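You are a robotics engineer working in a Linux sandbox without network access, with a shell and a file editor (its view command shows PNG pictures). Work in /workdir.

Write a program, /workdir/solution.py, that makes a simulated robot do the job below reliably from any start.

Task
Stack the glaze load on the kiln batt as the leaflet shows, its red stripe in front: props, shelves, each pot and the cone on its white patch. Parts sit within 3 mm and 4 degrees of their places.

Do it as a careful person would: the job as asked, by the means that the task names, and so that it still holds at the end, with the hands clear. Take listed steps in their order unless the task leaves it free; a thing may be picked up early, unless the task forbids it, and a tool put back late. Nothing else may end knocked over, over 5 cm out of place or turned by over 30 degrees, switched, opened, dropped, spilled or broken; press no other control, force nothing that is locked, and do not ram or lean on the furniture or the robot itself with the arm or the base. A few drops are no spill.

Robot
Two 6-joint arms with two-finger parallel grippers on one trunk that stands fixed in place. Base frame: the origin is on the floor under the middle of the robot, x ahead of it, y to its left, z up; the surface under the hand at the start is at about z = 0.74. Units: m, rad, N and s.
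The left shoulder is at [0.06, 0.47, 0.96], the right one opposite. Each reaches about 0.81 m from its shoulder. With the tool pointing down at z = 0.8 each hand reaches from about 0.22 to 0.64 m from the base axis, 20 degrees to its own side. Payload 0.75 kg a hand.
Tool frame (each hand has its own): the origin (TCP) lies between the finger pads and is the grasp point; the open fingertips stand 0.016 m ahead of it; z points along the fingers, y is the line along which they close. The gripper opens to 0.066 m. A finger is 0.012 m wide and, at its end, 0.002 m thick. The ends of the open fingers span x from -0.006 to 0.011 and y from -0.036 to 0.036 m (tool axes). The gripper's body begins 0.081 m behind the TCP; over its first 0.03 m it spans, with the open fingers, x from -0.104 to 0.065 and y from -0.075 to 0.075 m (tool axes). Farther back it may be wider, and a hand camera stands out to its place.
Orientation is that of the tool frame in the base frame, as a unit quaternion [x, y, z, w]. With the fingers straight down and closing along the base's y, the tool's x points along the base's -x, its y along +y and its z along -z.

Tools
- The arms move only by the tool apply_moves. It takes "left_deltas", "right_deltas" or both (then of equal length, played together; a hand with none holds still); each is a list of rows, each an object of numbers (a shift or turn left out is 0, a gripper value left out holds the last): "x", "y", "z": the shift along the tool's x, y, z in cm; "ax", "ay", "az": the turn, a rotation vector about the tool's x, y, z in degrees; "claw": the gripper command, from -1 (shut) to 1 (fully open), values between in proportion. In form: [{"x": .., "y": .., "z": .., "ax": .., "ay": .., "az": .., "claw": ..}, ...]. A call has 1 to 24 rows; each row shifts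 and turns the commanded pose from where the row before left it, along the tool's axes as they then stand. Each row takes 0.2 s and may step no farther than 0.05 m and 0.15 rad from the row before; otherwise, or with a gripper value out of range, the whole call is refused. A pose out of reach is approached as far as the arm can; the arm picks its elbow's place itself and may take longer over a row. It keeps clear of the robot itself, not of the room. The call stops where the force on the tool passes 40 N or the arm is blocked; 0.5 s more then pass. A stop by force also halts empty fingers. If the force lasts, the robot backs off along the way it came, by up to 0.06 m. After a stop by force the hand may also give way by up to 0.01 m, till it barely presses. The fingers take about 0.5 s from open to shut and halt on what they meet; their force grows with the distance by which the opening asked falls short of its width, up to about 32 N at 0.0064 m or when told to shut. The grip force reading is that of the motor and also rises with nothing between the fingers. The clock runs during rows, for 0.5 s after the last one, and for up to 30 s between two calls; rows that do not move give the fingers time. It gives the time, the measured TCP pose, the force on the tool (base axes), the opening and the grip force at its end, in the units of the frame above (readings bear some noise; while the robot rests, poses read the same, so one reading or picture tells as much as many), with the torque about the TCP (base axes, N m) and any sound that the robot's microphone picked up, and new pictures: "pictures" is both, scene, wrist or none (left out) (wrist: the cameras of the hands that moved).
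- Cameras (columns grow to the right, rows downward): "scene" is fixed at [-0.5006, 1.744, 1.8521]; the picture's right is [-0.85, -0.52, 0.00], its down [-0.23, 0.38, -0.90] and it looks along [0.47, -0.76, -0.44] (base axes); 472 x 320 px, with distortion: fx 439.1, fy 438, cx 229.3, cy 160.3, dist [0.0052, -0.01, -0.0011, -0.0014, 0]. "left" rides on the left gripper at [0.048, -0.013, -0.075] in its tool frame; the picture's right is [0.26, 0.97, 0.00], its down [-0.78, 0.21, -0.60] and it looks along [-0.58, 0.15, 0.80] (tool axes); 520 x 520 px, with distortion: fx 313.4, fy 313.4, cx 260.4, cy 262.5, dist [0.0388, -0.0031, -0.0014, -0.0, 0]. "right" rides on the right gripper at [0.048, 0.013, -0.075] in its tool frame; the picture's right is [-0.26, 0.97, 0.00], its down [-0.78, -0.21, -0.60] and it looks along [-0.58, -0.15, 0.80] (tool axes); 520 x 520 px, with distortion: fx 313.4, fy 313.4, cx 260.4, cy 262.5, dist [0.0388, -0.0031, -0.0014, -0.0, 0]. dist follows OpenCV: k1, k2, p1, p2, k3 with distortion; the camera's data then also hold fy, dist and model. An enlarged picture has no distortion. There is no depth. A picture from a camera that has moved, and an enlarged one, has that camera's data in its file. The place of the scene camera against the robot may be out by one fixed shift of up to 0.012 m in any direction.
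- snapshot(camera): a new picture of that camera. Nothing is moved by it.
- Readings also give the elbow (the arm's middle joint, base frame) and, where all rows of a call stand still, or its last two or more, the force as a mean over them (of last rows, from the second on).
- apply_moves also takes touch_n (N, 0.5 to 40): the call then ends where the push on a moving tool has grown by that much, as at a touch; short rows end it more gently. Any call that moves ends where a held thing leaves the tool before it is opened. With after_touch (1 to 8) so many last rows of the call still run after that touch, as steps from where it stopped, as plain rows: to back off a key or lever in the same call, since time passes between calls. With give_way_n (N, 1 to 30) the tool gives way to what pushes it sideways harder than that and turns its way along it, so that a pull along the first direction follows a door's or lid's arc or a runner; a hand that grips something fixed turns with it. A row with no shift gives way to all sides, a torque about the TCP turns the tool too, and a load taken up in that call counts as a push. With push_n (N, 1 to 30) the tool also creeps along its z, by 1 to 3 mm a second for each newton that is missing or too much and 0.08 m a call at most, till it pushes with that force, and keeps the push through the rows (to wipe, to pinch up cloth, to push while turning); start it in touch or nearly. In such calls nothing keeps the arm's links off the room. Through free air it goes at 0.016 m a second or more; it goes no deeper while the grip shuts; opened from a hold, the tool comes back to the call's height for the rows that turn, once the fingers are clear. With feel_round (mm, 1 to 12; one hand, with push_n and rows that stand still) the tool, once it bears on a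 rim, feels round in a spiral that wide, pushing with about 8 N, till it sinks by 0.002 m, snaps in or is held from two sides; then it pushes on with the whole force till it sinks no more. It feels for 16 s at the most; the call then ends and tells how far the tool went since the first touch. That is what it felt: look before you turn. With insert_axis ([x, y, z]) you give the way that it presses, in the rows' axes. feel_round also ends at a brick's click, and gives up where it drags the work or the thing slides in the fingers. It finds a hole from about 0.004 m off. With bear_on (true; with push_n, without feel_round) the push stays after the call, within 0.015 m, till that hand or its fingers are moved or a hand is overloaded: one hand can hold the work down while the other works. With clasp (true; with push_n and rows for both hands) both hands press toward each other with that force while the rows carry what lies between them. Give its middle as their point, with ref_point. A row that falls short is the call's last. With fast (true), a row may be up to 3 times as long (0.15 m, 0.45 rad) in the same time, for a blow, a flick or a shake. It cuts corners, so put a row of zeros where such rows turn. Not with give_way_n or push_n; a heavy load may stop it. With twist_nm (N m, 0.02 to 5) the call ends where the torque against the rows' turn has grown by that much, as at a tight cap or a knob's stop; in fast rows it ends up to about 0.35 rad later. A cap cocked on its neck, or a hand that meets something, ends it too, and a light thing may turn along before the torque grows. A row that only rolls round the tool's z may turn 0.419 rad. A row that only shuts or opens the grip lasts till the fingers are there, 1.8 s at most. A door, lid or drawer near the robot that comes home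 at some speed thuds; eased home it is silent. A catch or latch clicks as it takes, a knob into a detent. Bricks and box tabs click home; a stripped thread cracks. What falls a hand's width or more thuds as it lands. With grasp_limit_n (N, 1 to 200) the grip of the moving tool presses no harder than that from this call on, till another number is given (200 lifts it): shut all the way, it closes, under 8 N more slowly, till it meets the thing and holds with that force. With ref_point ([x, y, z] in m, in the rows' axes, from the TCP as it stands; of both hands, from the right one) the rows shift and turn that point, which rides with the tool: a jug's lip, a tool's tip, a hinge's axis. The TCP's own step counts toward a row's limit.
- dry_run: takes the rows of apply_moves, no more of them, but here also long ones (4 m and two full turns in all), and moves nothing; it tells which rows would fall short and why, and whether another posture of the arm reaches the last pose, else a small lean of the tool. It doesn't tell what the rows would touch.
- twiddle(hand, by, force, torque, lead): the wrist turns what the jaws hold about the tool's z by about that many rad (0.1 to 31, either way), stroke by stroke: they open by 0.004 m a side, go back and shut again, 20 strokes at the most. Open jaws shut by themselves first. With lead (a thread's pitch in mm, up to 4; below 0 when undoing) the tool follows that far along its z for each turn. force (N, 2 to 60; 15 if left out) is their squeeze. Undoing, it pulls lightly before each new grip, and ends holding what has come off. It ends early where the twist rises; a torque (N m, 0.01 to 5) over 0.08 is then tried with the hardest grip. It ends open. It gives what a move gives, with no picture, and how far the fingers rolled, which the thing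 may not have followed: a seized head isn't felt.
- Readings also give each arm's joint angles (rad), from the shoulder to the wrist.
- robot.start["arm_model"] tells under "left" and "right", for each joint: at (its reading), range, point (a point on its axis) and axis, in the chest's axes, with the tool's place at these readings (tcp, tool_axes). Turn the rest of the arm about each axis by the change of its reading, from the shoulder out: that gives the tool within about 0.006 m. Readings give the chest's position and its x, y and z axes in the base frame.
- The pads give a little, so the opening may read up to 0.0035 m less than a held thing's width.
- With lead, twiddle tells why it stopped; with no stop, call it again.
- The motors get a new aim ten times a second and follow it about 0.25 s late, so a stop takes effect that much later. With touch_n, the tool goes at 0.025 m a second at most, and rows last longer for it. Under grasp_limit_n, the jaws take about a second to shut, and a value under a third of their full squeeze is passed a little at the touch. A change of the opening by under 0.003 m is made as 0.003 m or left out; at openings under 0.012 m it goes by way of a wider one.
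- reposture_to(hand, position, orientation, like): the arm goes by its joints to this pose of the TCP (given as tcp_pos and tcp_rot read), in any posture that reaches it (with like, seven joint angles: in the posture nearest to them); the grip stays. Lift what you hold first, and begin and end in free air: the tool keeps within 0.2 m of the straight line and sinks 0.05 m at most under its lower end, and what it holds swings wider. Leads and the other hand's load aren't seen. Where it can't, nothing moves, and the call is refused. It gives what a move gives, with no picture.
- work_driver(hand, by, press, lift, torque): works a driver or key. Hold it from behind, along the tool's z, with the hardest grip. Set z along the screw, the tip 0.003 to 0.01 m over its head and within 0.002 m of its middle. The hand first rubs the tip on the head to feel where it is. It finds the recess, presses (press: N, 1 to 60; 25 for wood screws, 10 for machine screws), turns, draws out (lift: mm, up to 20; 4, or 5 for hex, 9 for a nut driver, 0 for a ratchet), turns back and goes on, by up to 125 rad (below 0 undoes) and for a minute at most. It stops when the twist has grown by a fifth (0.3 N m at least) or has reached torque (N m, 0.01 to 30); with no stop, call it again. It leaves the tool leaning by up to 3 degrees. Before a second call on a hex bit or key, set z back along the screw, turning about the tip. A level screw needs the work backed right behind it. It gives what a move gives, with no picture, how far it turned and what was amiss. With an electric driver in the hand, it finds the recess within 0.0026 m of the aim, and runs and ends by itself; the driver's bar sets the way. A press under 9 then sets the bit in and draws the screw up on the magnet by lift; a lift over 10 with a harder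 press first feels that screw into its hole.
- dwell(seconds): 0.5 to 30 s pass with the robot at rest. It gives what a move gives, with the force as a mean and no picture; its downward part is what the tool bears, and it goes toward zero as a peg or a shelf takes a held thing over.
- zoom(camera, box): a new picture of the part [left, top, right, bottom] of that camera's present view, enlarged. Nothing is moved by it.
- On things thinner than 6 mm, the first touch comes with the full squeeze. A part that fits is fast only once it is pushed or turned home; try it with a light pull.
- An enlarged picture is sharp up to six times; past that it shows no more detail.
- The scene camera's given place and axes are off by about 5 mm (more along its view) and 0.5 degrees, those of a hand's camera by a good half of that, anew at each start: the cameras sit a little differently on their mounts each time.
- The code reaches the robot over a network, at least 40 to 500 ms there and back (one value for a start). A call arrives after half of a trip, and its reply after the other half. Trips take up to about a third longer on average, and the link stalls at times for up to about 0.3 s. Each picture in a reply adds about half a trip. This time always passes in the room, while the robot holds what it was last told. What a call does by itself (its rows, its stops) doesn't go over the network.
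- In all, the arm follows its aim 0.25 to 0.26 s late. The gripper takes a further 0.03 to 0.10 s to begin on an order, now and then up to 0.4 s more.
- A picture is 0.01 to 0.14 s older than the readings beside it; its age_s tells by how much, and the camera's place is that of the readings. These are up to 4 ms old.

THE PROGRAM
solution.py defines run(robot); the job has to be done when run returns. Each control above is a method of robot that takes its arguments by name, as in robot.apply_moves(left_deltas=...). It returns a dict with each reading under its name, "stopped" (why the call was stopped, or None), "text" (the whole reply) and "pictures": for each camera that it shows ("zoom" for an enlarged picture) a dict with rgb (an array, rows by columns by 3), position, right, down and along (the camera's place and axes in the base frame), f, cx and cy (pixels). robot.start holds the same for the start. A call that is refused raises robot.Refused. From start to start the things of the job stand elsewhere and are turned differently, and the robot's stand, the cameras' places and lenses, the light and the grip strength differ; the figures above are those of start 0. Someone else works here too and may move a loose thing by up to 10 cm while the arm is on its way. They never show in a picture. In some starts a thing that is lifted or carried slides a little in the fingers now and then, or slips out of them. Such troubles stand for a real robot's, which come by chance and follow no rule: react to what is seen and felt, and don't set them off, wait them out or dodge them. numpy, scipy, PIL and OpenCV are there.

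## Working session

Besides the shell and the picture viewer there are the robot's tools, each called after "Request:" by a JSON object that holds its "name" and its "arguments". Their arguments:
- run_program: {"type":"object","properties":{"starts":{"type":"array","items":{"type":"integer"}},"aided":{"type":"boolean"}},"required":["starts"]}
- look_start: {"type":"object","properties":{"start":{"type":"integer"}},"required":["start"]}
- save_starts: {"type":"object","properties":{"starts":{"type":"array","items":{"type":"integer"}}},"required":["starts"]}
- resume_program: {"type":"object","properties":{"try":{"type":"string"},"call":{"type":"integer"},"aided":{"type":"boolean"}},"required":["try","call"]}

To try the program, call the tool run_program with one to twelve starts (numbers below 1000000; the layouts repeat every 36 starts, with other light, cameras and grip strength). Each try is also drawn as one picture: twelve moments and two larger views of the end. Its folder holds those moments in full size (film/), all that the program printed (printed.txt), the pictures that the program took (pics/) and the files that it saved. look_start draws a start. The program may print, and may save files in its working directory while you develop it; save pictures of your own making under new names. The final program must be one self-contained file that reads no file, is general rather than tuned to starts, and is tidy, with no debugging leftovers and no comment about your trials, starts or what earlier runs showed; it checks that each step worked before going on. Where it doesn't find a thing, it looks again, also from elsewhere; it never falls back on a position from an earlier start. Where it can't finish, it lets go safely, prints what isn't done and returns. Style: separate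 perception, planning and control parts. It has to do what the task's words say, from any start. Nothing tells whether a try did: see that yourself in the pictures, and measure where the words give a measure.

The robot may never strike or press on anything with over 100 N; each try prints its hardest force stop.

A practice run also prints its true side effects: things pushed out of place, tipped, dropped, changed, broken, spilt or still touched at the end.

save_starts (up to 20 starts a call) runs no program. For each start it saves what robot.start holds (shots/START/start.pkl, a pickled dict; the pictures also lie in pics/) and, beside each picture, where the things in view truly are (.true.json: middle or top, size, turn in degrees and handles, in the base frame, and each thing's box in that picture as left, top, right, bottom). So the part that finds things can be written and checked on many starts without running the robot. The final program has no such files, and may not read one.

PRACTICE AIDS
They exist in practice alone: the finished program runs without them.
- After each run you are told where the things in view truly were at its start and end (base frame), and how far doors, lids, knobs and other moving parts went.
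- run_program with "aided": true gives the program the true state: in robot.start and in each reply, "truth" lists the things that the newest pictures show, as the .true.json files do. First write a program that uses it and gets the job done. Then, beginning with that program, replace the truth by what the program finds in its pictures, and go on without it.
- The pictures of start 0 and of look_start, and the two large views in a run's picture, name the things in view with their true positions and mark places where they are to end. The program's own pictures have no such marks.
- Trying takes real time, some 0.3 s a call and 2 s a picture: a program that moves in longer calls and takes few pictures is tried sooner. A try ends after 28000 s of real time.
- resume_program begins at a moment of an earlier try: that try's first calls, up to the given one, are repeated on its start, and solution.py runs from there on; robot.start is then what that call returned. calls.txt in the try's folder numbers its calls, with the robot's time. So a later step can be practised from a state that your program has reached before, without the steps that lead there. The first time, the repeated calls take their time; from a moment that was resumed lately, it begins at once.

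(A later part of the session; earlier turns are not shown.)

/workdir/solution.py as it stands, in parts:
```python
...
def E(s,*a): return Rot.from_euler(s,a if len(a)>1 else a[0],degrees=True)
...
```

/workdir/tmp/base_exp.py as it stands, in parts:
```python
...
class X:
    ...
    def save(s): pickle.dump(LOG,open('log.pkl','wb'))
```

Request:
{"name": "run_program", "arguments": {"starts": [7], "aided": true}}

```text
start 7: the program ran to its end; ended at 33 s after 23 calls; force stops 0; side effects: none; picture: runs/007_start7/film.png
truly, at the start (base frame, m): kiln batt with a red stripe middle [0.505, 0.15, 0.763], turned -90.0 degrees; kiln prop middle [0.455, 0.48, 0.784], turned -90.0 degrees; kiln prop middle [0.473, 0.407, 0.784], turned -133.0 degrees; kiln prop middle [0.455, 0.36, 0.784], turned -90.0 degrees; kiln prop middle [0.47, 0.307, 0.784], turned 134.0 degrees; half shelf middle [0.625, 0.39, 0.757], turned -90.0 degrees; half shelf middle [0.535, 0.39, 0.757], turned -90.0 degrees; pink tea cup middle [0.426, -0.072, 0.774], turned 0.0 degrees; green tea cup middle [0.356, 0.007, 0.762], turned -107.0 degrees; blue bud vase middle [0.541, -0.217, 0.787], turned 99.0 degrees; yellow bud vase middle [0.375, -0.188, 0.775], turned 132.0 degrees; purple ink pot middle [0.528, -0.009, 0.769], turned -116.0 degrees; ink pot lid middle [0.545, -0.095, 0.765], turned -90.0 degrees; witness cone middle [0.46, -0.175, 0.781], turned -90.0 degrees; ware board middle [0.575, 0.15, 0.746], turned -90.0 degrees
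truly, at the end (base frame, m): kiln batt with a red stripe middle [0.505, 0.15, 0.763], turned -90.0 degrees; kiln prop middle [0.455, 0.48, 0.784], turned -90.0 degrees; kiln prop middle [0.473, 0.407, 0.784], turned -133.0 degrees; kiln prop middle [0.455, 0.36, 0.784], turned -90.0 degrees; kiln prop middle [0.47, 0.307, 0.784], turned 134.0 degrees; half shelf middle [0.625, 0.39, 0.757], turned -90.0 degrees; half shelf middle [0.535, 0.39, 0.757], turned -90.0 degrees; pink tea cup middle [0.426, -0.072, 0.774], turned 0.0 degrees; green tea cup middle [0.356, 0.007, 0.762], turned -107.0 degrees; yellow bud vase middle [0.375, -0.188, 0.775], turned 132.0 degrees; purple ink pot middle [0.528, -0.009, 0.769], turned -116.0 degrees; ink pot lid middle [0.545, -0.095, 0.765], turned -90.0 degrees; witness cone middle [0.46, -0.175, 0.781], turned -90.0 degrees; ware board middle [0.575, 0.15, 0.746], turned -90.0 degrees
skip batt 0.6616367077120988 [0.46289764 0.13528492 1.00103991]
skip pink tea cup 0.3109177007208998 [ 0.30475383 -0.1654046   0.84854157]
skip yellow bud vase 0.1986001196911639 [ 0.2452712  -0.26921263  0.84954157]
skip purple ink pot 0.4341568425567432 [ 0.40420863 -0.09441406  0.84875985]
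skip ink pot lid 0.38012441896378296 [ 0.40976534 -0.16667035  0.83954157]
skip purple ink pot 0.6715289585996572 [ 0.47233369 -0.03152131  0.90672846]
```

```bash
cd /workdir; python3 - <<'E'
import pickle,numpy as np,cv2,glob
from PIL import Image
L=pickle.load(open(sorted(glob.glob('runs/*/log.pkl'))[-1],'rb'))
ims=[cv2.resize(r['pictures']['zoom' if tag[0]=='z' else h]['rgb'][::-1,::-1],(480,480),interpolation=cv2.INTER_AREA) for h,tag,p,Q,r in L if tag[:1]=='z' or tag=='viewg']
ims+=[ims[0]*0]*(16-len(ims))
Image.fromarray(np.vstack([np.hstack(ims[i*4:i*4+4]) for i in range(4)])).save('/workdir/tmp/a.png')
E
```

```text
(no output)
```

View /workdir/tmp/a.png

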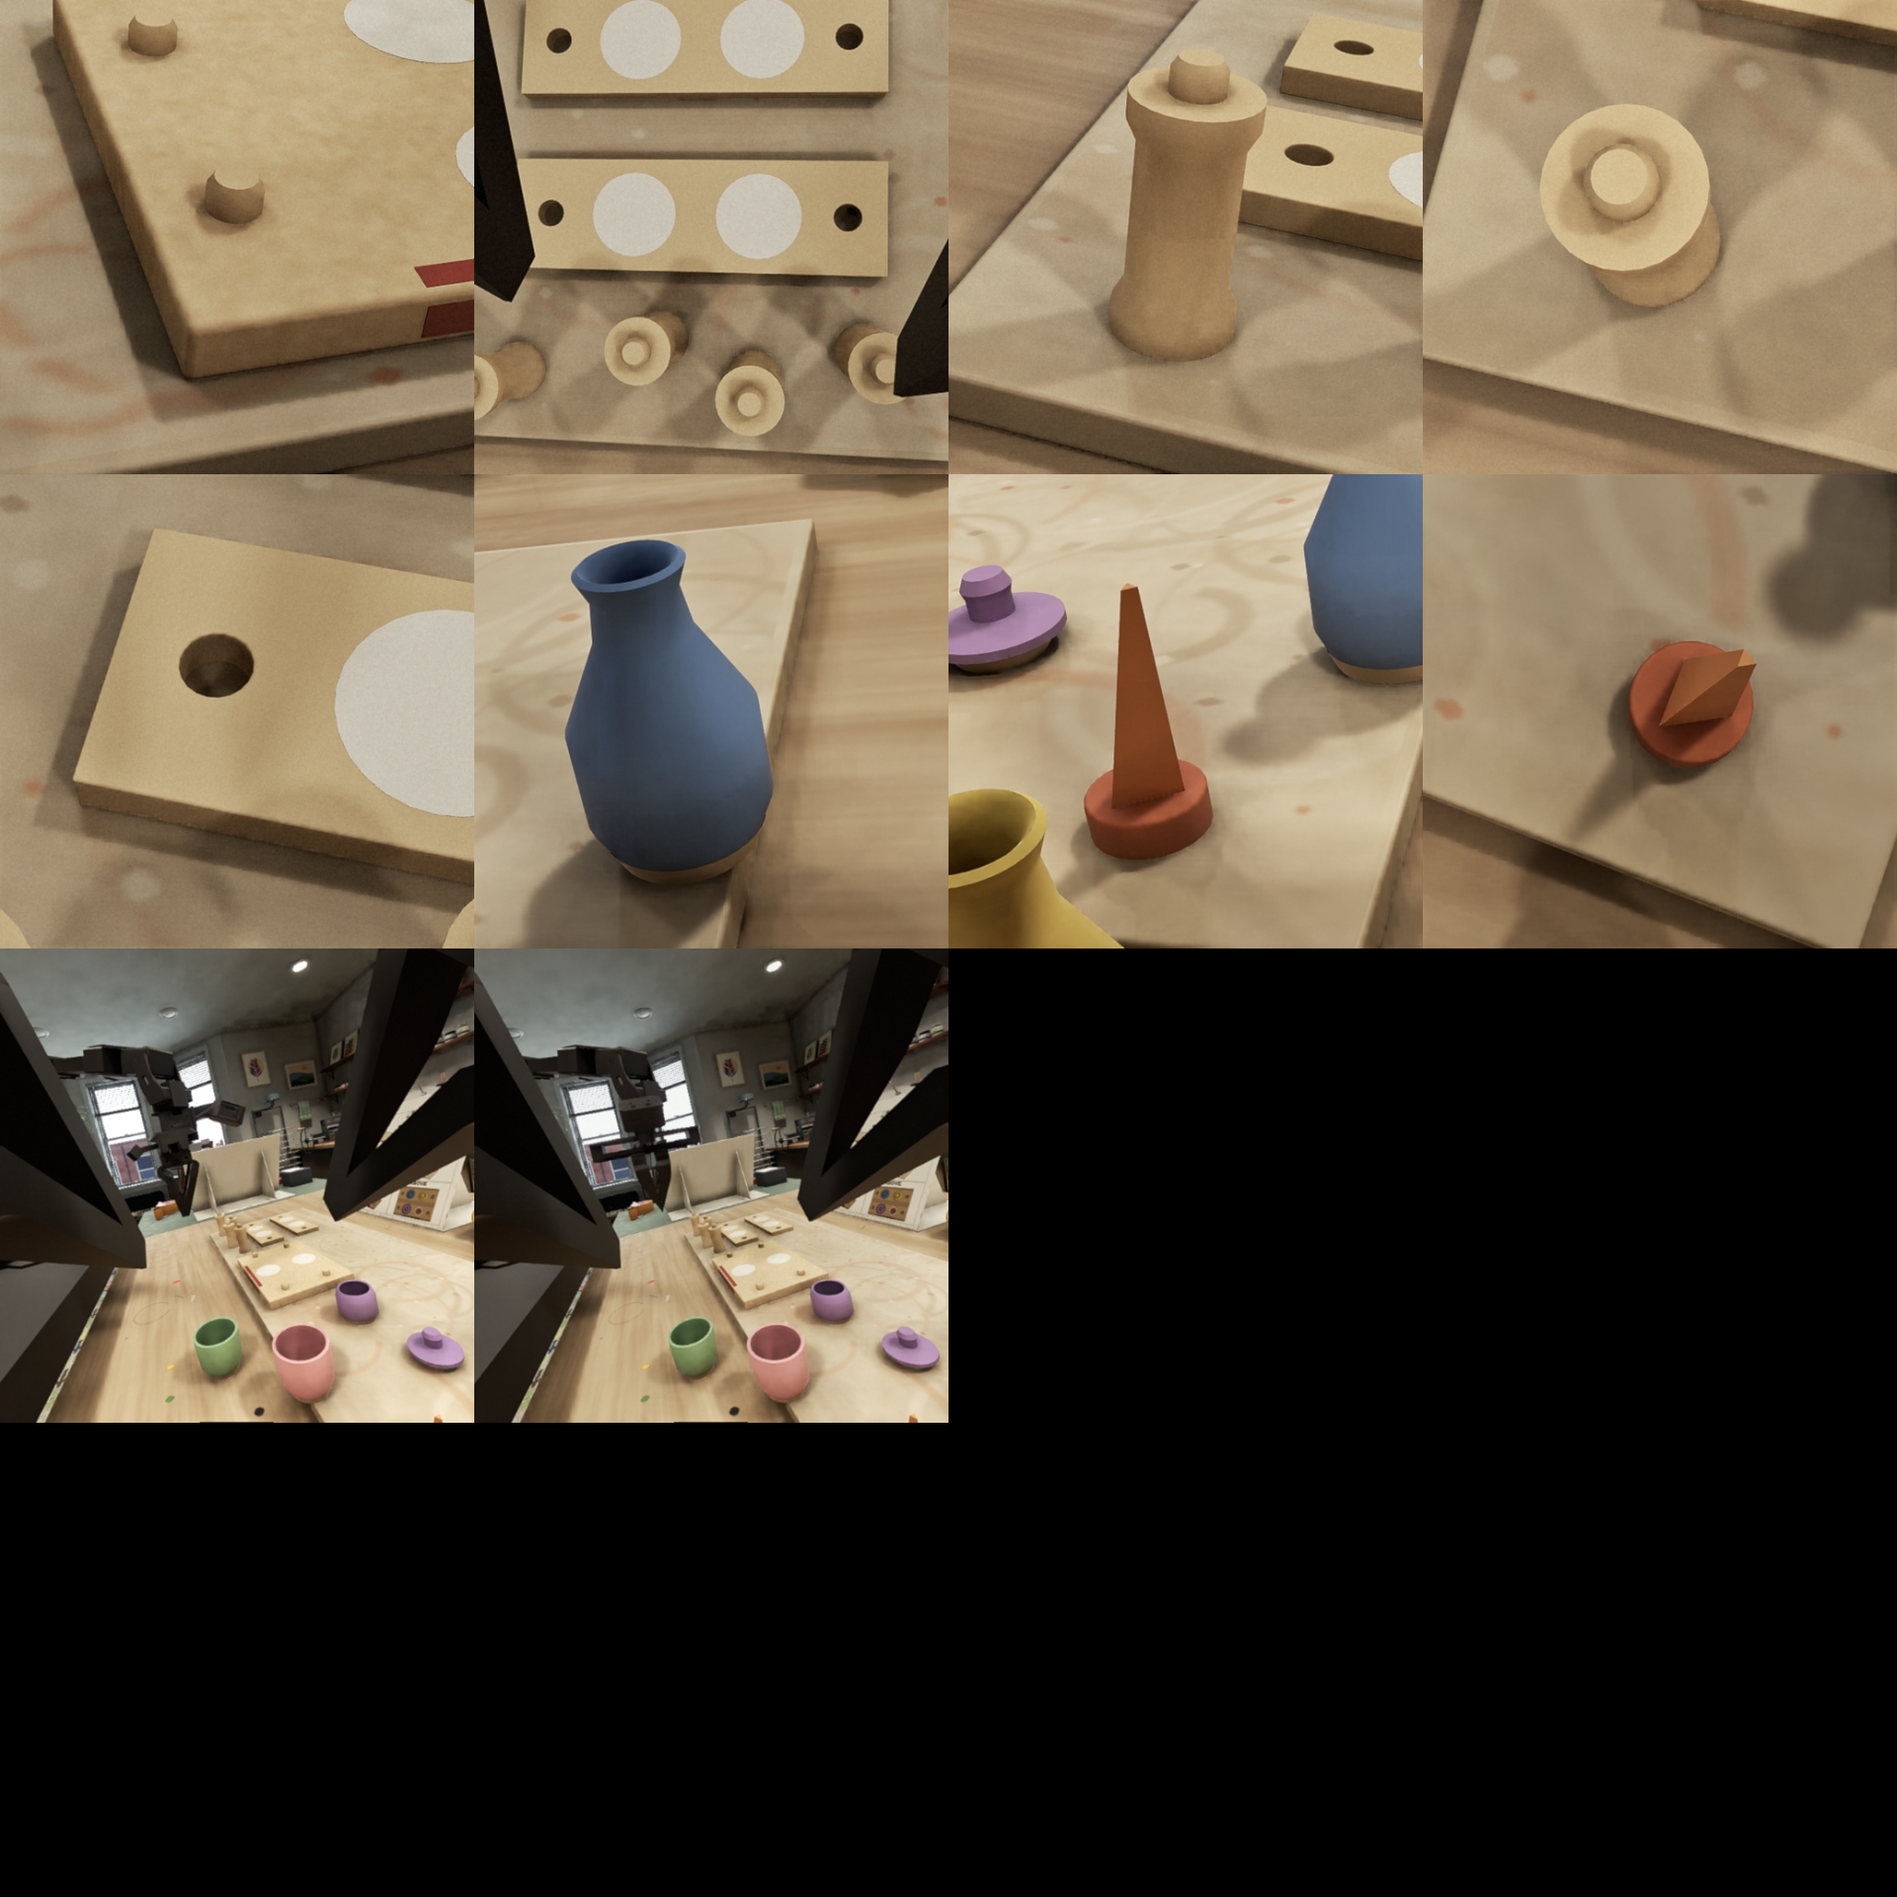

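```bash
cd /workdir; python3 - <<'E'
import pickle,numpy as np,cv2,glob
from PIL import Image
L=pickle.load(open('runs/006_start7/log.pkl','rb'))
B=[r for h,tag,p,Q,r in L if tag=='batt' and h=='left']
out=[]
for i in (3,19):
    p=B[i]['pictures']['left']
    # rectify to z=0.765 with the read pose
    xs=np.arange(0.62,0.39,-0.0004); ys=np.arange(0.30,0.0,-0.0004)
    Y,X=np.meshgrid(ys,xs); P=np.dstack([X,Y,X*0+0.765]).reshape(-1,3)
    R=np.array([p['right'],p['down'],p['along']]); K=np.array([[p['f'],0,p['cx']],[0,p['fy'],p['cy']],[0,0,1]])
    uv=cv2.projectPoints((P-p['position'])@R.T,np.zeros(3),np.zeros(3),K,p['dist'])[0].reshape(*X.shape,2).astype(np.float32)
    out.append(cv2.remap(p['rgb'],uv,None,cv2.INTER_CUBIC))
Image.fromarray(np.hstack(out)).save('tmp/a.png'); print(out[0].shape)
E
```

```text
(575, 750, 3)
```

View /workdir/tmp/a.png

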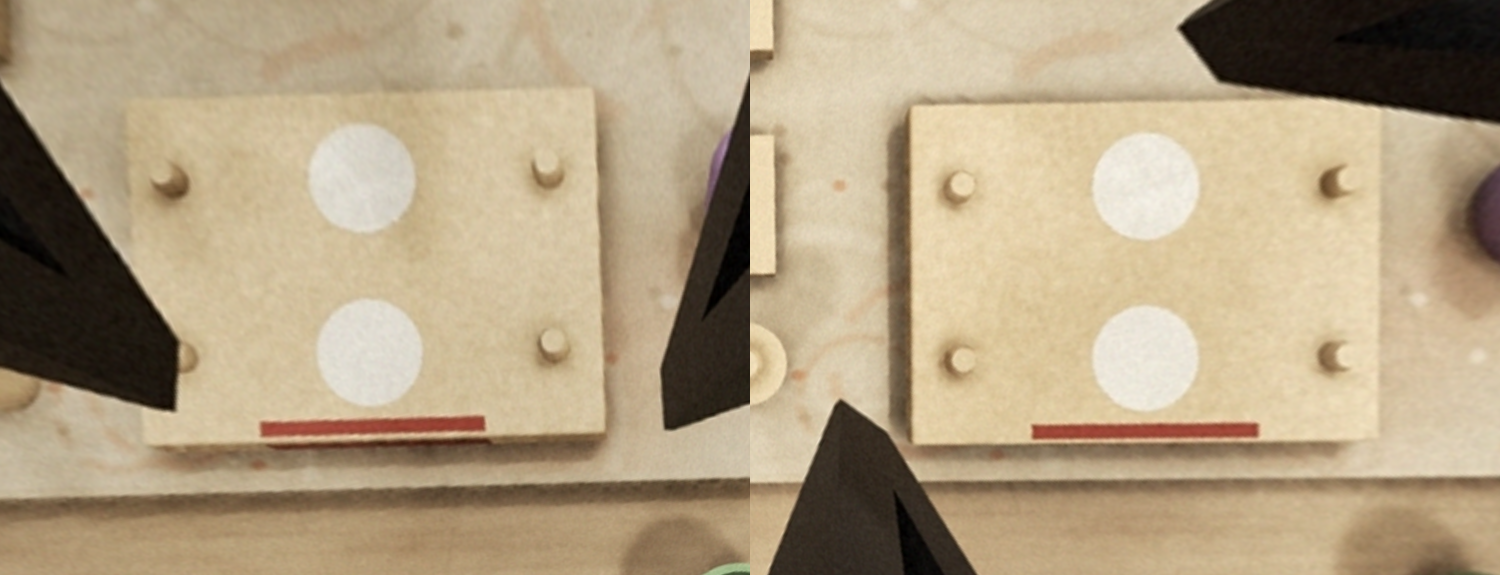

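```bash
cd /workdir; cat > tmp/bfit.py <<'E'
import numpy as np,cv2,pickle,sys
from scipy.spatial.transform import Rotation as Rot
from scipy.ndimage import map_coordinates
def proj(p,X):
    x=X[:,:2]/X[:,2:]; k=p.get('dist',np.zeros(5)); r2=(x**2).sum(1,keepdims=True)
    d=x*(1+k[0]*r2+k[1]*r2**2); a,b=x[:,:1],x[:,1:]
    d=d+np.c_[2*k[2]*a*b+k[3]*(r2+2*a*a),k[2]*(r2+2*b*b)+2*k[3]*a*b]
    return d*[p['f'],p.get('fy',p['f'])]+[p['cx'],p['cy']]
def circ(c,r,n):
    a=np.arange(n)*2*np.pi/n; d=np.c_[np.cos(a),np.sin(a),0*a]; return np.array(c)+r*d,d
def line(a,b,nrm,n):
    t=(np.arange(n)+.5)[:,None]/n; return np.array(a)*(1-t)+np.array(b)*t,np.tile(nrm,(n,1))
G0=np.array([35,21,35,75,8,4.5,-67,-61,45,68,93.])
def batt(g=G0):
    px,pr,gx,gy,gh,gr,s0,s1,sy,hx,hy=g/1000
    C=[]
    for s in(-1,1):
        C.append((*circ([s*px,0,0],pr,40),0))
        for t in(-1,1): C.append((*circ([s*gx,t*gy,gh],gr,12),2))
        C.append((*line([s0,s*sy,0],[s1,s*sy,0],[0,s,0],3),1))
        C.append((*line([s*hx,-hy,0],[s*hx,hy,0],[s,0,0],24),3))
        C.append((*line([-hx,s*hy,0],[hx,s*hy,0],[0,s,0],18),3))
    C.append((*line([s0,-sy,0],[s0,sy,0],[-1,0,0],16),1)); C.append((*line([s1,-sy,0],[s1,sy,0],[1,0,0],16),1))
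    return np.vstack([c[0] for c in C]),np.vstack([c[1] for c in C]),np.concatenate([[c[2]]*len(c[0]) for c in C])
W=np.array([[-.5,0,1.],[1,-1,-.3],[.5,.5,.5],[.7,.4,-.6]])
def corr(p,R,t,X,N,K,rad):
    im=cv2.GaussianBlur(p['rgb'].astype(np.float32),(0,0),0.7 if rad<6 else 1.2)
    u=proj(p,X@R.T+t); Tn=np.cross([0,0,1],N); tg=proj(p,(X+Tn*1e-4)@R.T+t)-u; n=np.c_[tg[:,1],-tg[:,0]]; n/=np.linalg.norm(n,axis=1,keepdims=True)
    n*=np.sign(((proj(p,(X+N*1e-4)@R.T+t)-u)*n).sum(1))[:,None]
    s=np.arange(-rad-2,rad+2.1,1.); q=(u[:,None]+s[None,:,None]*n[:,None]).astype(np.float32)
    c=cv2.remap(im,q,None,cv2.INTER_LINEAR); dark=(c.max(2)<60)
    g=((c[:,:-2]-c[:,2:])*W[K][:,None]).sum(2); g[dark[:,:-2]|dark[:,2:]]=0
    k=(g*np.exp(-(s[1:-1]/rad/1.5)**2))[:,1:-1].argmax(1)+1; i=np.arange(len(k)); a,b,c_=g[i,k-1],g[i,k],g[i,k+1]
    off=s[1:-1][k]+np.clip(.5*(a-c_)/np.minimum(a-2*b+c_,-1e-6),-.5,.5)
    ok=(b>np.array([12,20,6,5])[K])&~dark[i,np.maximum(k-2,0)]&~dark[i,np.minimum(k+4,len(s)-1)]
    return u+off[:,None]*n,n,ok
def fit(p,R,t,g=G0,rads=(25,16,10,6,4,3,2,2)):
    X,N,K=batt(g)
    for rad in rads:
        e,n,ok=corr(p,R,t,X,N,K,rad)
        w0=ok*np.array([1,1,.5,.3])[K]*(1 if rad<8 else K<2)
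        for it in range(4):
            r=((proj(p,X@R.T+t)-e)*n).sum(1); Jm=[]
            for j in range(6):
                d=np.zeros(6); d[j]=1e-6
                Jm.append((((proj(p,(X@Rot.from_rotvec(d[3:]).as_matrix().T+d[:3])@R.T+t)-e)*n).sum(1)-r)/1e-6)
            Jm=np.array(Jm).T; w=w0/(1+(r/(rad*.25))**2)
            d=-np.linalg.solve(Jm.T@(Jm*w[:,None])+np.diag([1e4]*3+[300*rad]*3),Jm.T@(r*w)); t=t+R@d[:3]; R=R@Rot.from_rotvec(d[3:]).as_matrix()
    return R,t,(e,n,w,r,K)
def init(p,B,yaw=0):
    Rc=np.array([p['right'],p['down'],p['along']]); Rc=Rot.from_matrix(Rc).as_matrix()
    return Rc@Rot.from_euler('z',yaw,degrees=True).as_matrix(),Rc@(B-p['position'])
if __name__=='__main__':
    L=pickle.load(open('runs/006_start7/log.pkl','rb')); B=np.array([.505,.15,.766])
    D=[]
    for h,tag,p,Q,r in L:
        if tag!='batt' or h!='left': continue
        pc=r['pictures'][h]; R0,t0=init(pc,B); R,t,(e,n,w,res,K)=fit(pc,R0,t0)
        q=(abs(res)<.7)[(K<2)&(w>0)].sum()
        dR=Rot.from_matrix(R.T@R0); cam=B-R.T@t; tcp=cam+dR.apply(np.array(r[h+'_tcp_pos'])-pc['position'])
        print(len(D),q,np.degrees(r[h+'_joint angles'])[[0,1,3,4,5,6]].round(0),'rot',np.degrees(dR.as_rotvec()).round(2),'tool',np.degrees(Rot.from_quat(r[h+'_tcp_rot']).inv().apply(dR.as_rotvec())).round(2),'tcp',((tcp-r[h+'_tcp_pos'])*1000).round(1))
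        D.append((pc,R,t,e,n,w,q))
    from scipy.optimize import least_squares
    D=[d for d in D if d[-1]>80]
    def f(x):
        X=batt(np.r_[35,x[:10]])[0]
        return np.concatenate([((proj(d[0],(X@Rot.from_rotvec(x[13+6*i:16+6*i]).as_matrix().T+x[10+6*i:13+6*i]*.001)@d[1].T+d[2])-d[3])*d[4]).sum(1)*np.sqrt(d[5]) for i,d in enumerate(D)])
    o=least_squares(f,np.r_[G0[1:],np.zeros(6*len(D))],max_nfev=6); print(o.x[:10].round(2),G0)
E
python3 tmp/bfit.py
```

```text
0 116 [46. 38. 63.  1. 85. 46.] rot [-0.39  0.8  -1.54] tool [0.27 0.7  1.62] tcp [-7.3  0.1  2.7]
1 104 [ 28.  65.  17.  25. 119.  33.] rot [-1.18  0.07 -1.9 ] tool [0.13 0.42 2.19] tcp [-6.4  2.2  8.5]
2 118 [ 59.  24.  95. -19.  58.  68.] rot [ 0.71  0.98 -0.77] tool [-0.45  0.92  1.  ] tcp [-5.7  0.9 -0.4]
3 116 [ 50.  58.  16.  -0. 118.  51.] rot [-0.79  1.26 -1.88] tool [0.49 0.93 2.15] tcp [-8.1  2.   5.7]
4 117 [ 49.  26.  92. -12.  66.  25.] rot [ 0.52  1.27 -0.72] tool [0.19 1.18 0.98] tcp [-6.8  1.4  2.2]
5 99 [ 34.  63.  18.   5. 120.   4.] rot [-0.3   0.69 -1.5 ] tool [0.01 0.52 1.59] tcp [-7.8  1.7  5.5]
6 118 [ 47.   7. 128. -14.  24.  28.] rot [ 1.1   0.67 -0.3 ] tool [-0.45  1.14  0.5 ] tcp [-6.1  2.7 -0.3]
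7 118 [36. 20. 81.  5. 85.  3.] rot [-0.1   0.71 -1.28] tool [0.3  0.66 1.28] tcp [-8.9  0.1  5.2]
8 110 [ 39.  19. 102. -11.  57. -15.] rot [ 0.75  1.14 -0.51] tool [0.6  1.12 0.72] tcp [-6.7  3.3  3.5]
9 109 [ 49.  49.  52. -22. 101.  -6.] rot [ 0.38  1.59 -0.57] tool [0.68 0.89 1.32] tcp [-7.   1.8  3.8]
10 118 [ 34.   5. 131.  -5.  22. -23.] rot [ 1.06  0.72 -0.17] tool [0.23 1.22 0.37] tcp [-6.1  4.1  0.4]
11 117 [ 47.  18.  88. -15.  81.  -9.] rot [ 0.6   1.03 -0.68] tool [0.42 0.86 0.98] tcp [-8.7  2.5  2.8]
12 109 [ 31.  22.  92. -10.  60. -55.] rot [ 0.92  1.13 -0.69] tool [1.07 0.79 0.91] tcp [-4.5  5.1  5.8]
13 103 [ 45.  48.  50. -24.  99. -44.] rot [ 0.42  1.22 -0.58] tool [0.77 0.36 1.13] tcp [-6.1  3.4  5. ]
14 118 [ 16.  14. 114.  19.  40. -89.] rot [ 0.2   0.58 -0.95] tool [0.81 0.02 0.79] tcp [-3.8  6.3  4.5]
15 117 [ 44.   9. 103. -25.  67. -34.] rot [ 1.24  1.03 -0.26] tool [0.86 1.08 0.87] tcp [-7.   4.3  4.4]
16 105 [ 30.  43.  53. -11.  85. -99.] rot [ 0.29  1.73 -1.33] tool [ 1.25 -0.81  1.62] tcp [1.7 4.5 5.5]
17 90 [ 47.  43.  61. -35.  82. -76.] rot [ 1.65  2.37 -0.49] tool [ 2.07 -0.3   2.05] tcp [1.  2.9 6.4]
18 116 [  15.   41.   60.   10.   80. -117.] rot [-0.08  1.04 -1.78] tool [ 1.03 -0.83  1.59] tcp [3.4 5.5 6. ]
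19 111 [ 35.  14.  94. -22.  58. -84.] rot [ 1.33  1.02 -0.47] tool [1.36 0.22 1.06] tcp [-2.2  4.8  6.5]
20 115 [41. 21. 96. -3. 61.  2.] rot [ 0.21  0.84 -0.86] tool [0.43 0.73 0.88] tcp [-7.1  2.   2. ]
21 103 [ 42.  54.  39.  -6. 110.   2.] rot [-0.31  1.29 -1.11] tool [0.52 0.65 1.52] tcp [-6.6  0.9  5.2]
22 118 [ 34.   6. 127.  11.  26. -16.] rot [ 0.56  0.77 -0.63] tool [0.29 0.97 0.52] tcp [-7.   2.3  1.1]
23 116 [33. 20. 81.  3. 87. -9.] rot [-0.14  0.83 -1.17] tool [0.49 0.61 1.21] tcp [-8.5  1.1  5.7]
24 105 [46. 34. 73. -1. 66. 75.] rot [-0.56  1.03 -1.44] tool [0.05 1.31 1.32] tcp [-5.4 -1.   4.4]
25 103 [29. 44. 57. 22. 87. 55.] rot [-1.32 -0.14 -1.74] tool [0.49 0.71 2.01] tcp [-5.4 -1.   7. ]
26 118 [ 62.  48.  57. -22.  83.  96.] rot [ 0.16  1.64 -1.08] tool [-0.43  1.21  1.5 ] tcp [-5.9 -1.3  2.1]
27 113 [43. 34. 61.  8. 84. 72.] rot [-0.79  0.82 -1.74] tool [0.05 1.19 1.7 ] tcp [-6.2 -0.9  6. ]
28 93 [ 45.  40.  63.  -1.  68. 104.] rot [-0.47  0.98 -1.49] tool [-0.63  1.15  1.31] tcp [-2.9 -2.3  5.1]
29 85 [29. 51. 45. 26. 87. 88.] rot [-1.44  1.11 -1.71] tool [-1.    1.72  1.51] tcp [ 0.9 -1.6  8.4]
30 98 [ 40.  64.  17.  10.  99. 101.] rot [-1.1   1.11 -1.95] tool [-0.74  1.42  1.92] tcp [-2.4 -1.6  7. ]
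31 101 [18. 54. 38. 39. 97. 81.] rot [-1.27  0.74 -1.92] tool [-1.26  1.42  1.49] tcp [ 2.7 -0.5  9.1]
[ 21.47  35.06  76.01   7.5    4.53 -67.55 -61.72  46.03  69.02  94.63] [ 35.   21.   35.   75.    8.    4.5 -67.  -61.   45.   68.   93. ]
```

```bash
cd /workdir; cat > tmp/cal.py <<'E'
import sys; sys.path.insert(0,'tmp')
from bfit import *; from kin import *
from scipy.optimize import least_squares
def load(run,st,h,B,yaw=0):
    L=pickle.load(open(run+'/log.pkl','rb')); K=Kin(pickle.load(open(f'shots/{st}/start.pkl','rb'))['arm_model'][h])
    g=np.array([35,21.47,35.06,76.01,7.5,4.53,-67.55,-61.72,46.03,69.02,94.63])*34.3/35
    D=[]
    for hh,tag,p,Q,r in L:
        if tag!='batt' or hh!=h: continue
        pc=r['pictures'][h]; R0,t0=init(pc,B,yaw); R,t,(e,n,w,res,Kk)=fit(pc,R0,t0,g)
        if (abs(res)<.7)[(Kk<2)&(w>0)].sum()<80: continue
        D.append(dict(pc=pc,R0=R0,t0=t0,R=R,t=t,e=e,n=n,w=w,q=np.array(r[h+'_joint angles'])[J],tcp=np.array(r[h+'_tcp_pos']),qc=K.ik(p,Rot.from_quat(Q).as_matrix(),np.array(r[h+'_joint angles'])[J])))
    return K,D,batt(g)[0]
def basis(K,d):
    p,R,Jm=K.fk(d['q'],True); p=d['tcp']; cols={}
    # gravity torque proxy: masses at tcp-ish, wrist, elbow
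    w=p-0.2*R[:,2]; tau=np.array([np.cross(Jm[3:,j],(0))@[0,0,0] if 0 else 0 for j in range(6)],float)
    hand=p-0.11*R[:,2]-0.01*R[:,0]
    for j in range(6): tau[j]=-(Jm[:3,j]+np.cross(Jm[3:,j],hand-p))[2]
    for j in range(6):
        cols[f'o{j}']=Jm[:,j]*.01745
        if j in(1,2,3,4): cols[f'g{j}']=Jm[:,j]*tau[j]/[0,.4,.3,.05,.05][j]*.01745
        cols[f'b{j}']=Jm[:,j]*np.tanh(tau[j]/.005)*.01745
        cols[f'd{j}']=Jm[:,j]*np.sign(d['qc'][j]-d['q'][j]+[0,.012,0,0,0,0][j])*.01745
        cols[f's{j}']=Jm[:,j]*np.sin(d['q'][j])*.01745; cols[f'c{j}']=Jm[:,j]*np.cos(d['q'][j])*.01745
    for k in range(3):
        cols[f't{k}']=np.r_[R[:,k]*.001,0,0,0]; cols[f'r{k}']=np.r_[np.cross(R[:,k],p-d['pc']['position']),R[:,k]]*.01745
        cols[f'T{k}']=np.r_[np.eye(3)[k]*.001,0,0,0]; cols[f'R{k}']=np.r_[np.cross(np.eye(3)[k],p-K.pt[1]),np.eye(3)[k]]*.01745
    return cols
def solve(K,D,X,B,names,yaw=0,show=True,sig=None):
    A=[np.array([basis(K,d)[n] for n in names]).T for d in D]
    sig=np.array([3. if n[0] in'tT' else 2. for n in names]) if sig is None else sig
    Rb=Rot.from_euler('z',yaw,degrees=True).as_matrix()
    def pose(d,a,x):
        tw=a@x; Q=Rot.from_rotvec(tw[3:]).as_matrix(); cam=d['tcp']+tw[:3]+Q@(d['pc']['position']-d['tcp'])
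        Rc=d['R0']@Rb.T@Q.T; return Rc@Rb,Rc@(B-cam)
    def f(x):
        o=[x/sig]
        for d,a in zip(D,A):
            R,t=pose(d,a,x); o.append(((proj(d['pc'],X@R.T+t)-d['e'])*d['n']).sum(1)*np.sqrt(d['w'])*.3)
        return np.concatenate(o)
    o=least_squares(f,np.zeros(len(names)))
    er=[];et=[]
    for d,a in zip(D,A):
        R,t=pose(d,a,o.x); er.append(np.degrees(Rot.from_matrix(R.T@d['R']).as_rotvec())); et.append(R.T@(t-d['t'])*1000)
    print('cost %.0f'%o.cost,'rot rms',np.std(er,0).round(2),'batt pos rms mm',np.sqrt(np.mean(np.square(et),0)).round(2))
    if show: print('   ',' '.join(f'{n}={v:.2f}' for n,v in zip(names,o.x)))
    return o.cost
O=[f'o{j}' for j in range(6)]; T=['t0','t1','t2','r0','r1','r2']; W_=['T0','T1','T2']; G=['g1','g2','g3','g4']
if __name__=='__main__':
    B=np.array([.505,.15,.766]); K,D,X=load('runs/006_start7',7,'left',B)
    solve(K,D,X,B,O); solve(K,D,X,B,O+T); solve(K,D,X,B,O+T+G); solve(K,D,X,B,O+T+G+W_); solve(K,D,X,B,O+T+G+W_+['R0','R1'])
    solve(K,D,X,B,O+T+G+W_+['b3','b4','b5']); solve(K,D,X,B,O+T+G+W_+[f'd{j}' for j in range(6)]); solve(K,D,X,B,O+T+G+W_+[f'{c}{j}' for j in range(6) for c in 'sc'])
E
python3 tmp/cal.py
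```

```text
cost 699 rot rms [0.2  0.15 0.05] batt pos rms mm [2.51 3.14 4.95]
    o0=-0.25 o1=0.48 o2=-0.51 o3=0.93 o4=1.15 o5=-1.88
cost 49 rot rms [0.19 0.14 0.09] batt pos rms mm [0.33 0.3  0.53]
    o0=-0.29 o1=0.26 o2=-0.42 o3=0.80 o4=0.98 o5=-1.57 t0=3.26 t1=-0.80 t2=-3.96 r0=0.14 r1=0.42 r2=0.24
cost 28 rot rms [0.14 0.15 0.06] batt pos rms mm [0.32 0.27 0.43]
    o0=-0.31 o1=0.75 o2=-0.61 o3=0.86 o4=1.18 o5=-1.31 t0=3.78 t1=-0.51 t2=-3.19 r0=0.12 r1=0.25 r2=0.54 g1=-0.32 g2=-0.05 g3=0.02 g4=0.03
cost 27 rot rms [0.14 0.14 0.06] batt pos rms mm [0.32 0.25 0.42]
    o0=-0.42 o1=0.56 o2=-0.50 o3=0.86 o4=1.24 o5=-1.33 t0=3.94 t1=-0.34 t2=-3.83 r0=0.10 r1=0.25 r2=0.62 g1=-0.23 g2=-0.14 g3=-0.01 g4=-0.02 T0=-0.38 T1=-1.06 T2=-1.26
cost 26 rot rms [0.15 0.13 0.05] batt pos rms mm [0.32 0.24 0.42]
    o0=-0.47 o1=0.76 o2=-0.58 o3=0.85 o4=1.23 o5=-1.34 t0=4.00 t1=-0.40 t2=-3.88 r0=0.05 r1=0.26 r2=0.67 g1=-0.26 g2=-0.08 g3=0.01 g4=-0.02 T0=-0.42 T1=-0.80 T2=-1.37 R0=-0.24 R1=-0.01
cost 26 rot rms [0.15 0.14 0.06] batt pos rms mm [0.32 0.26 0.43]
    o0=-0.41 o1=0.56 o2=-0.48 o3=0.86 o4=1.27 o5=-1.32 t0=3.86 t1=-0.34 t2=-3.82 r0=0.11 r1=0.26 r2=0.61 g1=-0.24 g2=-0.19 g3=-0.01 g4=-0.07 T0=-0.38 T1=-0.93 T2=-1.47 b3=-0.00 b4=0.02 b5=0.06
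cost 26 rot rms [0.14 0.14 0.06] batt pos rms mm [0.31 0.25 0.41]
    o0=-0.41 o1=0.54 o2=-0.50 o3=0.86 o4=1.27 o5=-1.33 t0=3.97 t1=-0.38 t2=-3.91 r0=0.11 r1=0.24 r2=0.61 g1=-0.20 g2=-0.14 g3=-0.02 g4=-0.02 T0=-0.26 T1=-1.06 T2=-1.40 d0=0.01 d1=-0.02 d2=-0.00 d3=0.00 d4=-0.01 d5=0.01
cost 19 rot rms [0.13 0.12 0.04] batt pos rms mm [0.2  0.24 0.33]
    o0=-0.20 o1=-0.20 o2=-0.87 o3=0.83 o4=1.20 o5=-1.24 t0=3.31 t1=-0.41 t2=-1.71 r0=0.04 r1=0.30 r2=0.73 g1=-0.15 g2=0.54 g3=-0.12 g4=0.11 T0=-0.40 T1=-0.97 T2=0.41 s0=0.07 c0=-0.33 s1=0.70 c1=0.25 s2=-0.16 c2=-0.51 s3=-0.28 c3=0.07 s4=0.16 c4=-0.25 s5=0.07 c5=0.06
```

```bash
cd /workdir
mkdir -p src; cat > src/00_head.py <<'E'
"""Stack the glaze load on the kiln batt as its leaflet shows.

The file has five parts: geometry, the things of the job, perception, planning and control.
Lengths are in metres, angles in radians, and poses are 4 x 4 matrices.
"""
import itertools
from dataclasses import dataclass, field

import cv2
import numpy as np
from scipy import ndimage
from scipy.spatial.transform import Rotation

MM = 0.001
DEG = np.pi / 180
UP = np.array([0.0, 0.0, 1.0])
HANDS = ("left", "right")


# ======================================================================================
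# Geometry
# ======================================================================================

def pose(position=(0, 0, 0), rotation=None):
    matrix = np.eye(4)
    matrix[:3, 3] = position
    if rotation is not None:
        matrix[:3, :3] = rotation
    return matrix


def turn(axis, angle):
    """Rotation about the axis "x", "y" or "z"."""
    c, s = np.cos(angle), np.sin(angle)
    rows = {"x": [[1, 0, 0], [0, c, -s], [0, s, c]],
            "y": [[c, 0, s], [0, 1, 0], [-s, 0, c]],
            "z": [[c, -s, 0], [s, c, 0], [0, 0, 1]]}
    return np.array(rows[axis], float)


def flat_pose(x, y, z, yaw=0.0):
    return pose((x, y, z), turn("z", yaw))


def inverse(matrix):
    rotation = matrix[:3, :3].T
    return pose(-rotation @ matrix[:3, 3], rotation)


def carry(matrix, points):
    return np.asarray(points) @ matrix[:3, :3].T + matrix[:3, 3]


def shifted(matrix, shift):
    return pose(matrix[:3, 3] + shift, matrix[:3, :3])


def from_twist(twist):
    """Pose from a shift and a rotation vector."""
    return pose(twist[:3], cv2.Rodrigues(np.array(twist[3:], float))[0])


def to_twist(matrix):
    return np.r_[matrix[:3, 3], Rotation.from_matrix(matrix[:3, :3]).as_rotvec()]


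def adjoint(matrix):
    """Takes a small twist from the pose's own frame to its parent's frame."""
    rotation, out = matrix[:3, :3], np.zeros((6, 6))
    out[:3, :3] = out[3:, 3:] = rotation
    out[:3, 3:] = np.cross(matrix[:3, 3], rotation.T).T
    return out


def blend(first, second, share):
    return first @ from_twist(share * to_twist(inverse(first) @ second))


def unit(vectors):
    return vectors / np.maximum(np.linalg.norm(vectors, axis=-1, keepdims=True), 1e-12)


def wrap(angle, period=2 * np.pi):
    return (angle + period / 2) % period - period / 2


def yaw_of(matrix):
    return np.arctan2(matrix[1, 0], matrix[0, 0])


def tilt_of(matrix):
    return np.arccos(np.clip(matrix[2, 2], -1, 1))


def tool_rotation(heading, lean=0.0):
    """Fingers down, then leant so that they point toward the heading; they close level."""
    return turn("z", heading) @ turn("y", np.pi - lean)


class Kinematics:
    """One arm: a base turn, a shoulder, an elbow and a spherical wrist."""

    LOW = np.array([-1.3, -1.2, 0.36, -1.9, 0.22, -2.85])
    HIGH = np.array([1.3, 1.20, 2.70, 1.9, 2.12, 2.85])

    def __init__(self, model, chest):
        joints = [0, 1, 3, 4, 5, 6]
        points, axes = np.array(model["point"])[joints], np.array(model["axis"])[joints]
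        mirror = np.sign(axes[0, 2])
        self.signs = np.array([mirror, 1, 1, mirror, 1, mirror])
        self.joints = joints
        self.shoulder = points[1] + chest
        upper = points[2] - points[1]
        self.upper = np.linalg.norm(upper)
        self.crank = np.arccos(upper[2] / self.upper) - model["at"][1]
        self.fore = np.linalg.norm(points[4] - points[2])
        self.hand = np.linalg.norm(np.array(model["tcp"]) - points[4])

    def frames(self, angles):
        """The tool's pose, with a point on each joint's axis and the axes themselves."""
        base = turn("z", angles[0])
        elbow = self.shoulder + base @ turn("y", angles[1] + self.crank)[:, 2] * self.upper
        fore = base @ turn("y", angles[1] + angles[2])
        wrist = elbow + fore[:, 2] * self.fore
        rolled = fore @ turn("z", angles[3])
        tool = rolled @ turn("y", angles[4]) @ turn("z", angles[5])
        points = np.array([self.shoulder, self.shoulder, elbow, wrist, wrist, wrist])
        axes = np.array([UP, base[:, 1], base[:, 1], fore[:, 2], rolled[:, 1], tool[:, 2]])
        return pose(wrist + tool[:, 2] * self.hand, tool), points, axes

    def forward(self, angles):
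        return self.frames(angles)[0]

    def jacobian(self, angles, point=None):
        """Shift of a point on the tool and turn of the tool (base axes) for each joint."""
        tool, points, axes = self.frames(angles)
        point = tool[:3, 3] if point is None else point
        return np.vstack([np.cross(axes, point - points).T, axes.T])

    def solve(self, tool):
        """Joint angles with the elbow up, or None where the wrist can't get there."""
        wrist = tool[:3, 3] - tool[:3, 2] * self.hand - self.shoulder
        span = np.linalg.norm(wrist)
        cosine = (span ** 2 - self.upper ** 2 - self.fore ** 2) / (2 * self.upper * self.fore)
        if abs(cosine) > 1:
            return None
        bend = np.arccos(cosine)
        rise = np.arctan2(self.fore * np.sin(bend), self.upper + self.fore * cosine)
        base = np.arctan2(wrist[1], wrist[0])
        shoulder = np.arccos(wrist[2] / span) - rise - self.crank
        elbow = bend + self.crank
        rest = (turn("z", base) @ turn("y", shoulder + elbow)).T @ tool[:3, :3]
        return np.array([base, shoulder, elbow, np.arctan2(rest[1, 2], rest[0, 2]),
                         np.arccos(np.clip(rest[2, 2], -1, 1)),
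                         np.arctan2(rest[2, 1], -rest[2, 0])])

    def margin(self, angles):
        """How far the joints stay from their limits; below zero the posture is no good."""
        return -1.0 if angles is None else min((angles - self.LOW).min(), (self.HIGH - angles).min())

    def read(self, reply, hand):
        """Motor angles from a reply, sharpened by the finer reading of the tool's place."""
        angles = np.array(reply[f"{hand}_joint angles"])[self.joints] * self.signs
        jacobian = self.jacobian(angles)[:3] / (0.1 * MM)
        miss = (reply[f"{hand}_tcp_pos"] - self.forward(angles)[:3, 3]) / (0.1 * MM)
        return angles + np.linalg.solve(jacobian.T @ jacobian + np.eye(6) / 0.0006 ** 2,
                                        jacobian.T @ miss)
E
python3 - <<'E'
import pickle,glob
exec(open('src/00_head.py').read())
for s in (0,7,9,13):
  for h in HANDS:
    st=pickle.load(open(f'shots/{s}/start.pkl','rb')); K=Kinematics(st['arm_model'][h],np.array(st['chest position'])); print(K.upper,K.crank,K.fore,K.hand)
L=pickle.load(open('runs/006_start7/log.pkl','rb')); st=pickle.load(open(f'shots/7/start.pkl','rb'))
np.set_printoptions(precision=4,suppress=True)
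for h in HANDS:
    K=Kinematics(st['arm_model'][h],np.array([0,0,.96])); E=[];M=[];D=[]
    for hh,tag,p,Q,r in L:
        if tag!='batt' or hh!=h: continue
        q=np.array(r[h+'_joint angles'])[K.joints]*K.signs; T=K.forward(q); Tr=pose(r[h+'_tcp_pos'],Rotation.from_quat(r[h+'_tcp_rot']).as_matrix())
        E.append(to_twist(inverse(T)@Tr)); assert abs(K.solve(T)-q).max()<1e-6
        pc=r['pictures'][h]; C=pose(pc['position'],Rotation.from_matrix(np.array([pc['right'],pc['down'],pc['along']]).T).as_matrix())
        M.append(to_twist(inverse(K.forward(K.read(r,h)))@C))
    print(np.mean(E,0)*1000,np.std(E,0)*1000); print(np.mean(M,0),np.std(M,0)*1000)
E
```

```text
0.305913075889214 0.19603849395341566 0.2999426778569532 0.1997254615716284
0.305856240740646 0.19605960615262336 0.2999842329189986 0.19973066865156186
0.3058141429038232 0.19602699391395456 0.30001589957867236 0.1998237473374974
0.30583024703256545 0.19573949307360738 0.3000932188504099 0.1997315698631541
0.3058571562020415 0.19579446204245401 0.30001031648928345 0.19972503598697885
0.30586894252277397 0.19585464147944887 0.30000189999398336 0.19972916662320506
0.30585586474677906 0.19589683241935585 0.30006840886704483 0.1997265380463998
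0.3058830005083643 0.19593034457708886 0.30003149834642356 0.1997797287013875
[-0.0698  0.0231 -0.0434 -0.214  -0.5898 -0.6242] [0.3223 0.3123 0.3173 1.2048 1.0982 1.1815]
[ 0.0484 -0.0122 -0.0752 -0.5453 -0.4184  1.2628] [0.7023 0.4743 0.2639 0.8692 1.1787 0.574 ]
[-0.1196  0.0099  0.0383 -0.1326 -0.7759  0.7269] [0.2715 0.3221 0.3559 1.2332 1.1583 1.065 ]
[ 0.0482  0.0129 -0.074  -0.4495 -0.5835  1.7592] [0.2472 0.2039 0.1257 1.3534 1.0961 1.0179]
```

```bash
cd /workdir; cat src/00_head.py > solution.py; cat >> solution.py <<'E'
import pickle
LOG=[]
class Arm:
    LAG=np.array([[-.25,-.25,-.8,-.3,-.3,-.3],[.25,1.6,.6,.3,.5,.4]])*DEG
    def __init__(s,robot,h):
        s.robot=robot;s.hand=h;st=robot.start
        s.k=Kinematics(st['arm_model'][h],np.array(st['chest position'])); s.q=s.k.read(st,h); s.c=s.q.copy()
    def send(s,cs,tag,still=0,pic=False):
        rows=[];c0=s.c;q0=s.q
        for c in cs:
            a=s.c; n=1
            while True:
                P=[s.k.forward(a+(c-a)*i/n) for i in range(n+1)]
                D=[to_twist(inverse(P[i])@P[i+1]) for i in range(n)]
                if max(np.linalg.norm(d[:3])/.048 for d in D)<1 and max(np.linalg.norm(d[3:])/.145 for d in D)<1: break
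                n+=1
            rows+=[dict(zip(('x','y','z','ax','ay','az'),np.r_[d[:3]*100,d[3:]/DEG].tolist())) for d in D]; s.c=c
        rows+=[{}]*still
        while rows:
            r=s.robot.apply_moves(**{s.hand+'_deltas':rows[:24]},pictures='wrist' if pic and len(rows)<=24 else 'none'); rows=rows[24:]
        if r['stopped'] or 'reach' in r['text']: print(r['stopped'],[l for l in r['text'].split('\n') if 'reach' in l])
        s.q=s.k.read(r,s.hand); s.r=r
        LOG.append(dict(h=s.hand,tag=tag,c0=c0,q0=q0,c=s.c.copy(),q=s.q.copy(),r=r))
    def follow(s,qs,tag,**kw):
        cs=[];c=s.c.copy();q=s.q
        for g in qs:
            e=g-q; c=np.where(e>.1*DEG,g-s.LAG[0],np.where(e<-.1*DEG,g-s.LAG[1],c)); q=np.where(abs(e)>.1*DEG,g,q); cs.append(c)
        s.send(cs,tag,**kw); LOG[-1]['g']=qs[-1]
def run(robot):
    rng=np.random.default_rng(1)
    A={h:Arm(robot,h) for h in HANDS}
    def park(h): 
        sg=1 if h=='left' else -1
        A[h].follow([A[h].k.solve(pose([.33,.55*sg,1.02],tool_rotation(.3*sg)))],'park')
    park('right')
    for h in HANDS:
        a=A[h]; sg=1 if h=='left' else -1
        for i in range(10):
            while 1:
                p=np.array([rng.uniform(.25,.36),rng.uniform(-.07,.08)*sg,rng.uniform(.85,.9)]) if i<7 else np.array([rng.uniform(.35,.6),rng.uniform(.2,.5)*sg,.87])
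                T=pose(p,tool_rotation(-sg*rng.uniform(0,1.3),rng.choice([0,.2])))
                if a.k.margin(a.k.solve(shifted(T,UP*.06)))>0 and a.k.margin(a.k.solve(T))>0: break
            a.follow([a.k.solve(shifted(T,UP*.06))],'far')
            a.follow([a.k.solve(shifted(T,UP*z)) for z in(.045,.03,.02)],'down')
            a.send([a.c],'still')
            T2=shifted(T,np.r_[rng.uniform(-.003,.003,2),.02])
            for k in range(3): a.follow([a.k.solve(T2)],'fine%d'%k)
            a.follow([a.k.solve(shifted(T2,-UP*z)) for z in(.005,.01,.015)],'last')
            a.follow([a.k.solve(shifted(T2,UP*z)) for z in(0,.015,.03)],'up')
        park(h)
    pickle.dump(LOG,open('log.pkl','wb'))
E
cat > tmp/lag.py <<'E'
import pickle,glob,sys
exec(open('src/00_head.py').read())
np.set_printoptions(precision=2,suppress=True,linewidth=150)
for f in sorted(glob.glob('runs/*/log.pkl'))[-int(sys.argv[1]):]:
    L=pickle.load(open(f,'rb')); st=pickle.load(open(f'shots/7/start.pkl','rb')); print(f)
    K={h:Kinematics(st['arm_model'][h],np.array([0,0,.96])) for h in HANDS}
    for tag in ('far','down','fine0','fine1','fine2','last','up'):
        E=np.array([(K[l['h']].forward(l['q'])[:3,3]-K[l['h']].forward(l['g'])[:3,3])*1000 for l in L if l['tag']==tag]); print('  ',tag,E.mean(0),E.std(0),abs(E).max(0))
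    print('   still',np.abs([(l['q']-l['q0'])/DEG for l in L if l['tag']=='still']).max(0))
    for h in HANDS:
      for sg in(1,-1):
        o=''
        for j in range(6):
            v=[(l['q']-l['c'])[j]/DEG for l in L if l['h']==h and sg*(l['q']-l['q0'])[j]>.25*DEG]
            o+=' %5.2f+-%.2f(%2d)'%(np.mean(v),np.std(v),len(v))
        print('  ',h[0],sg,o)
E
```

```text
(no output)
```

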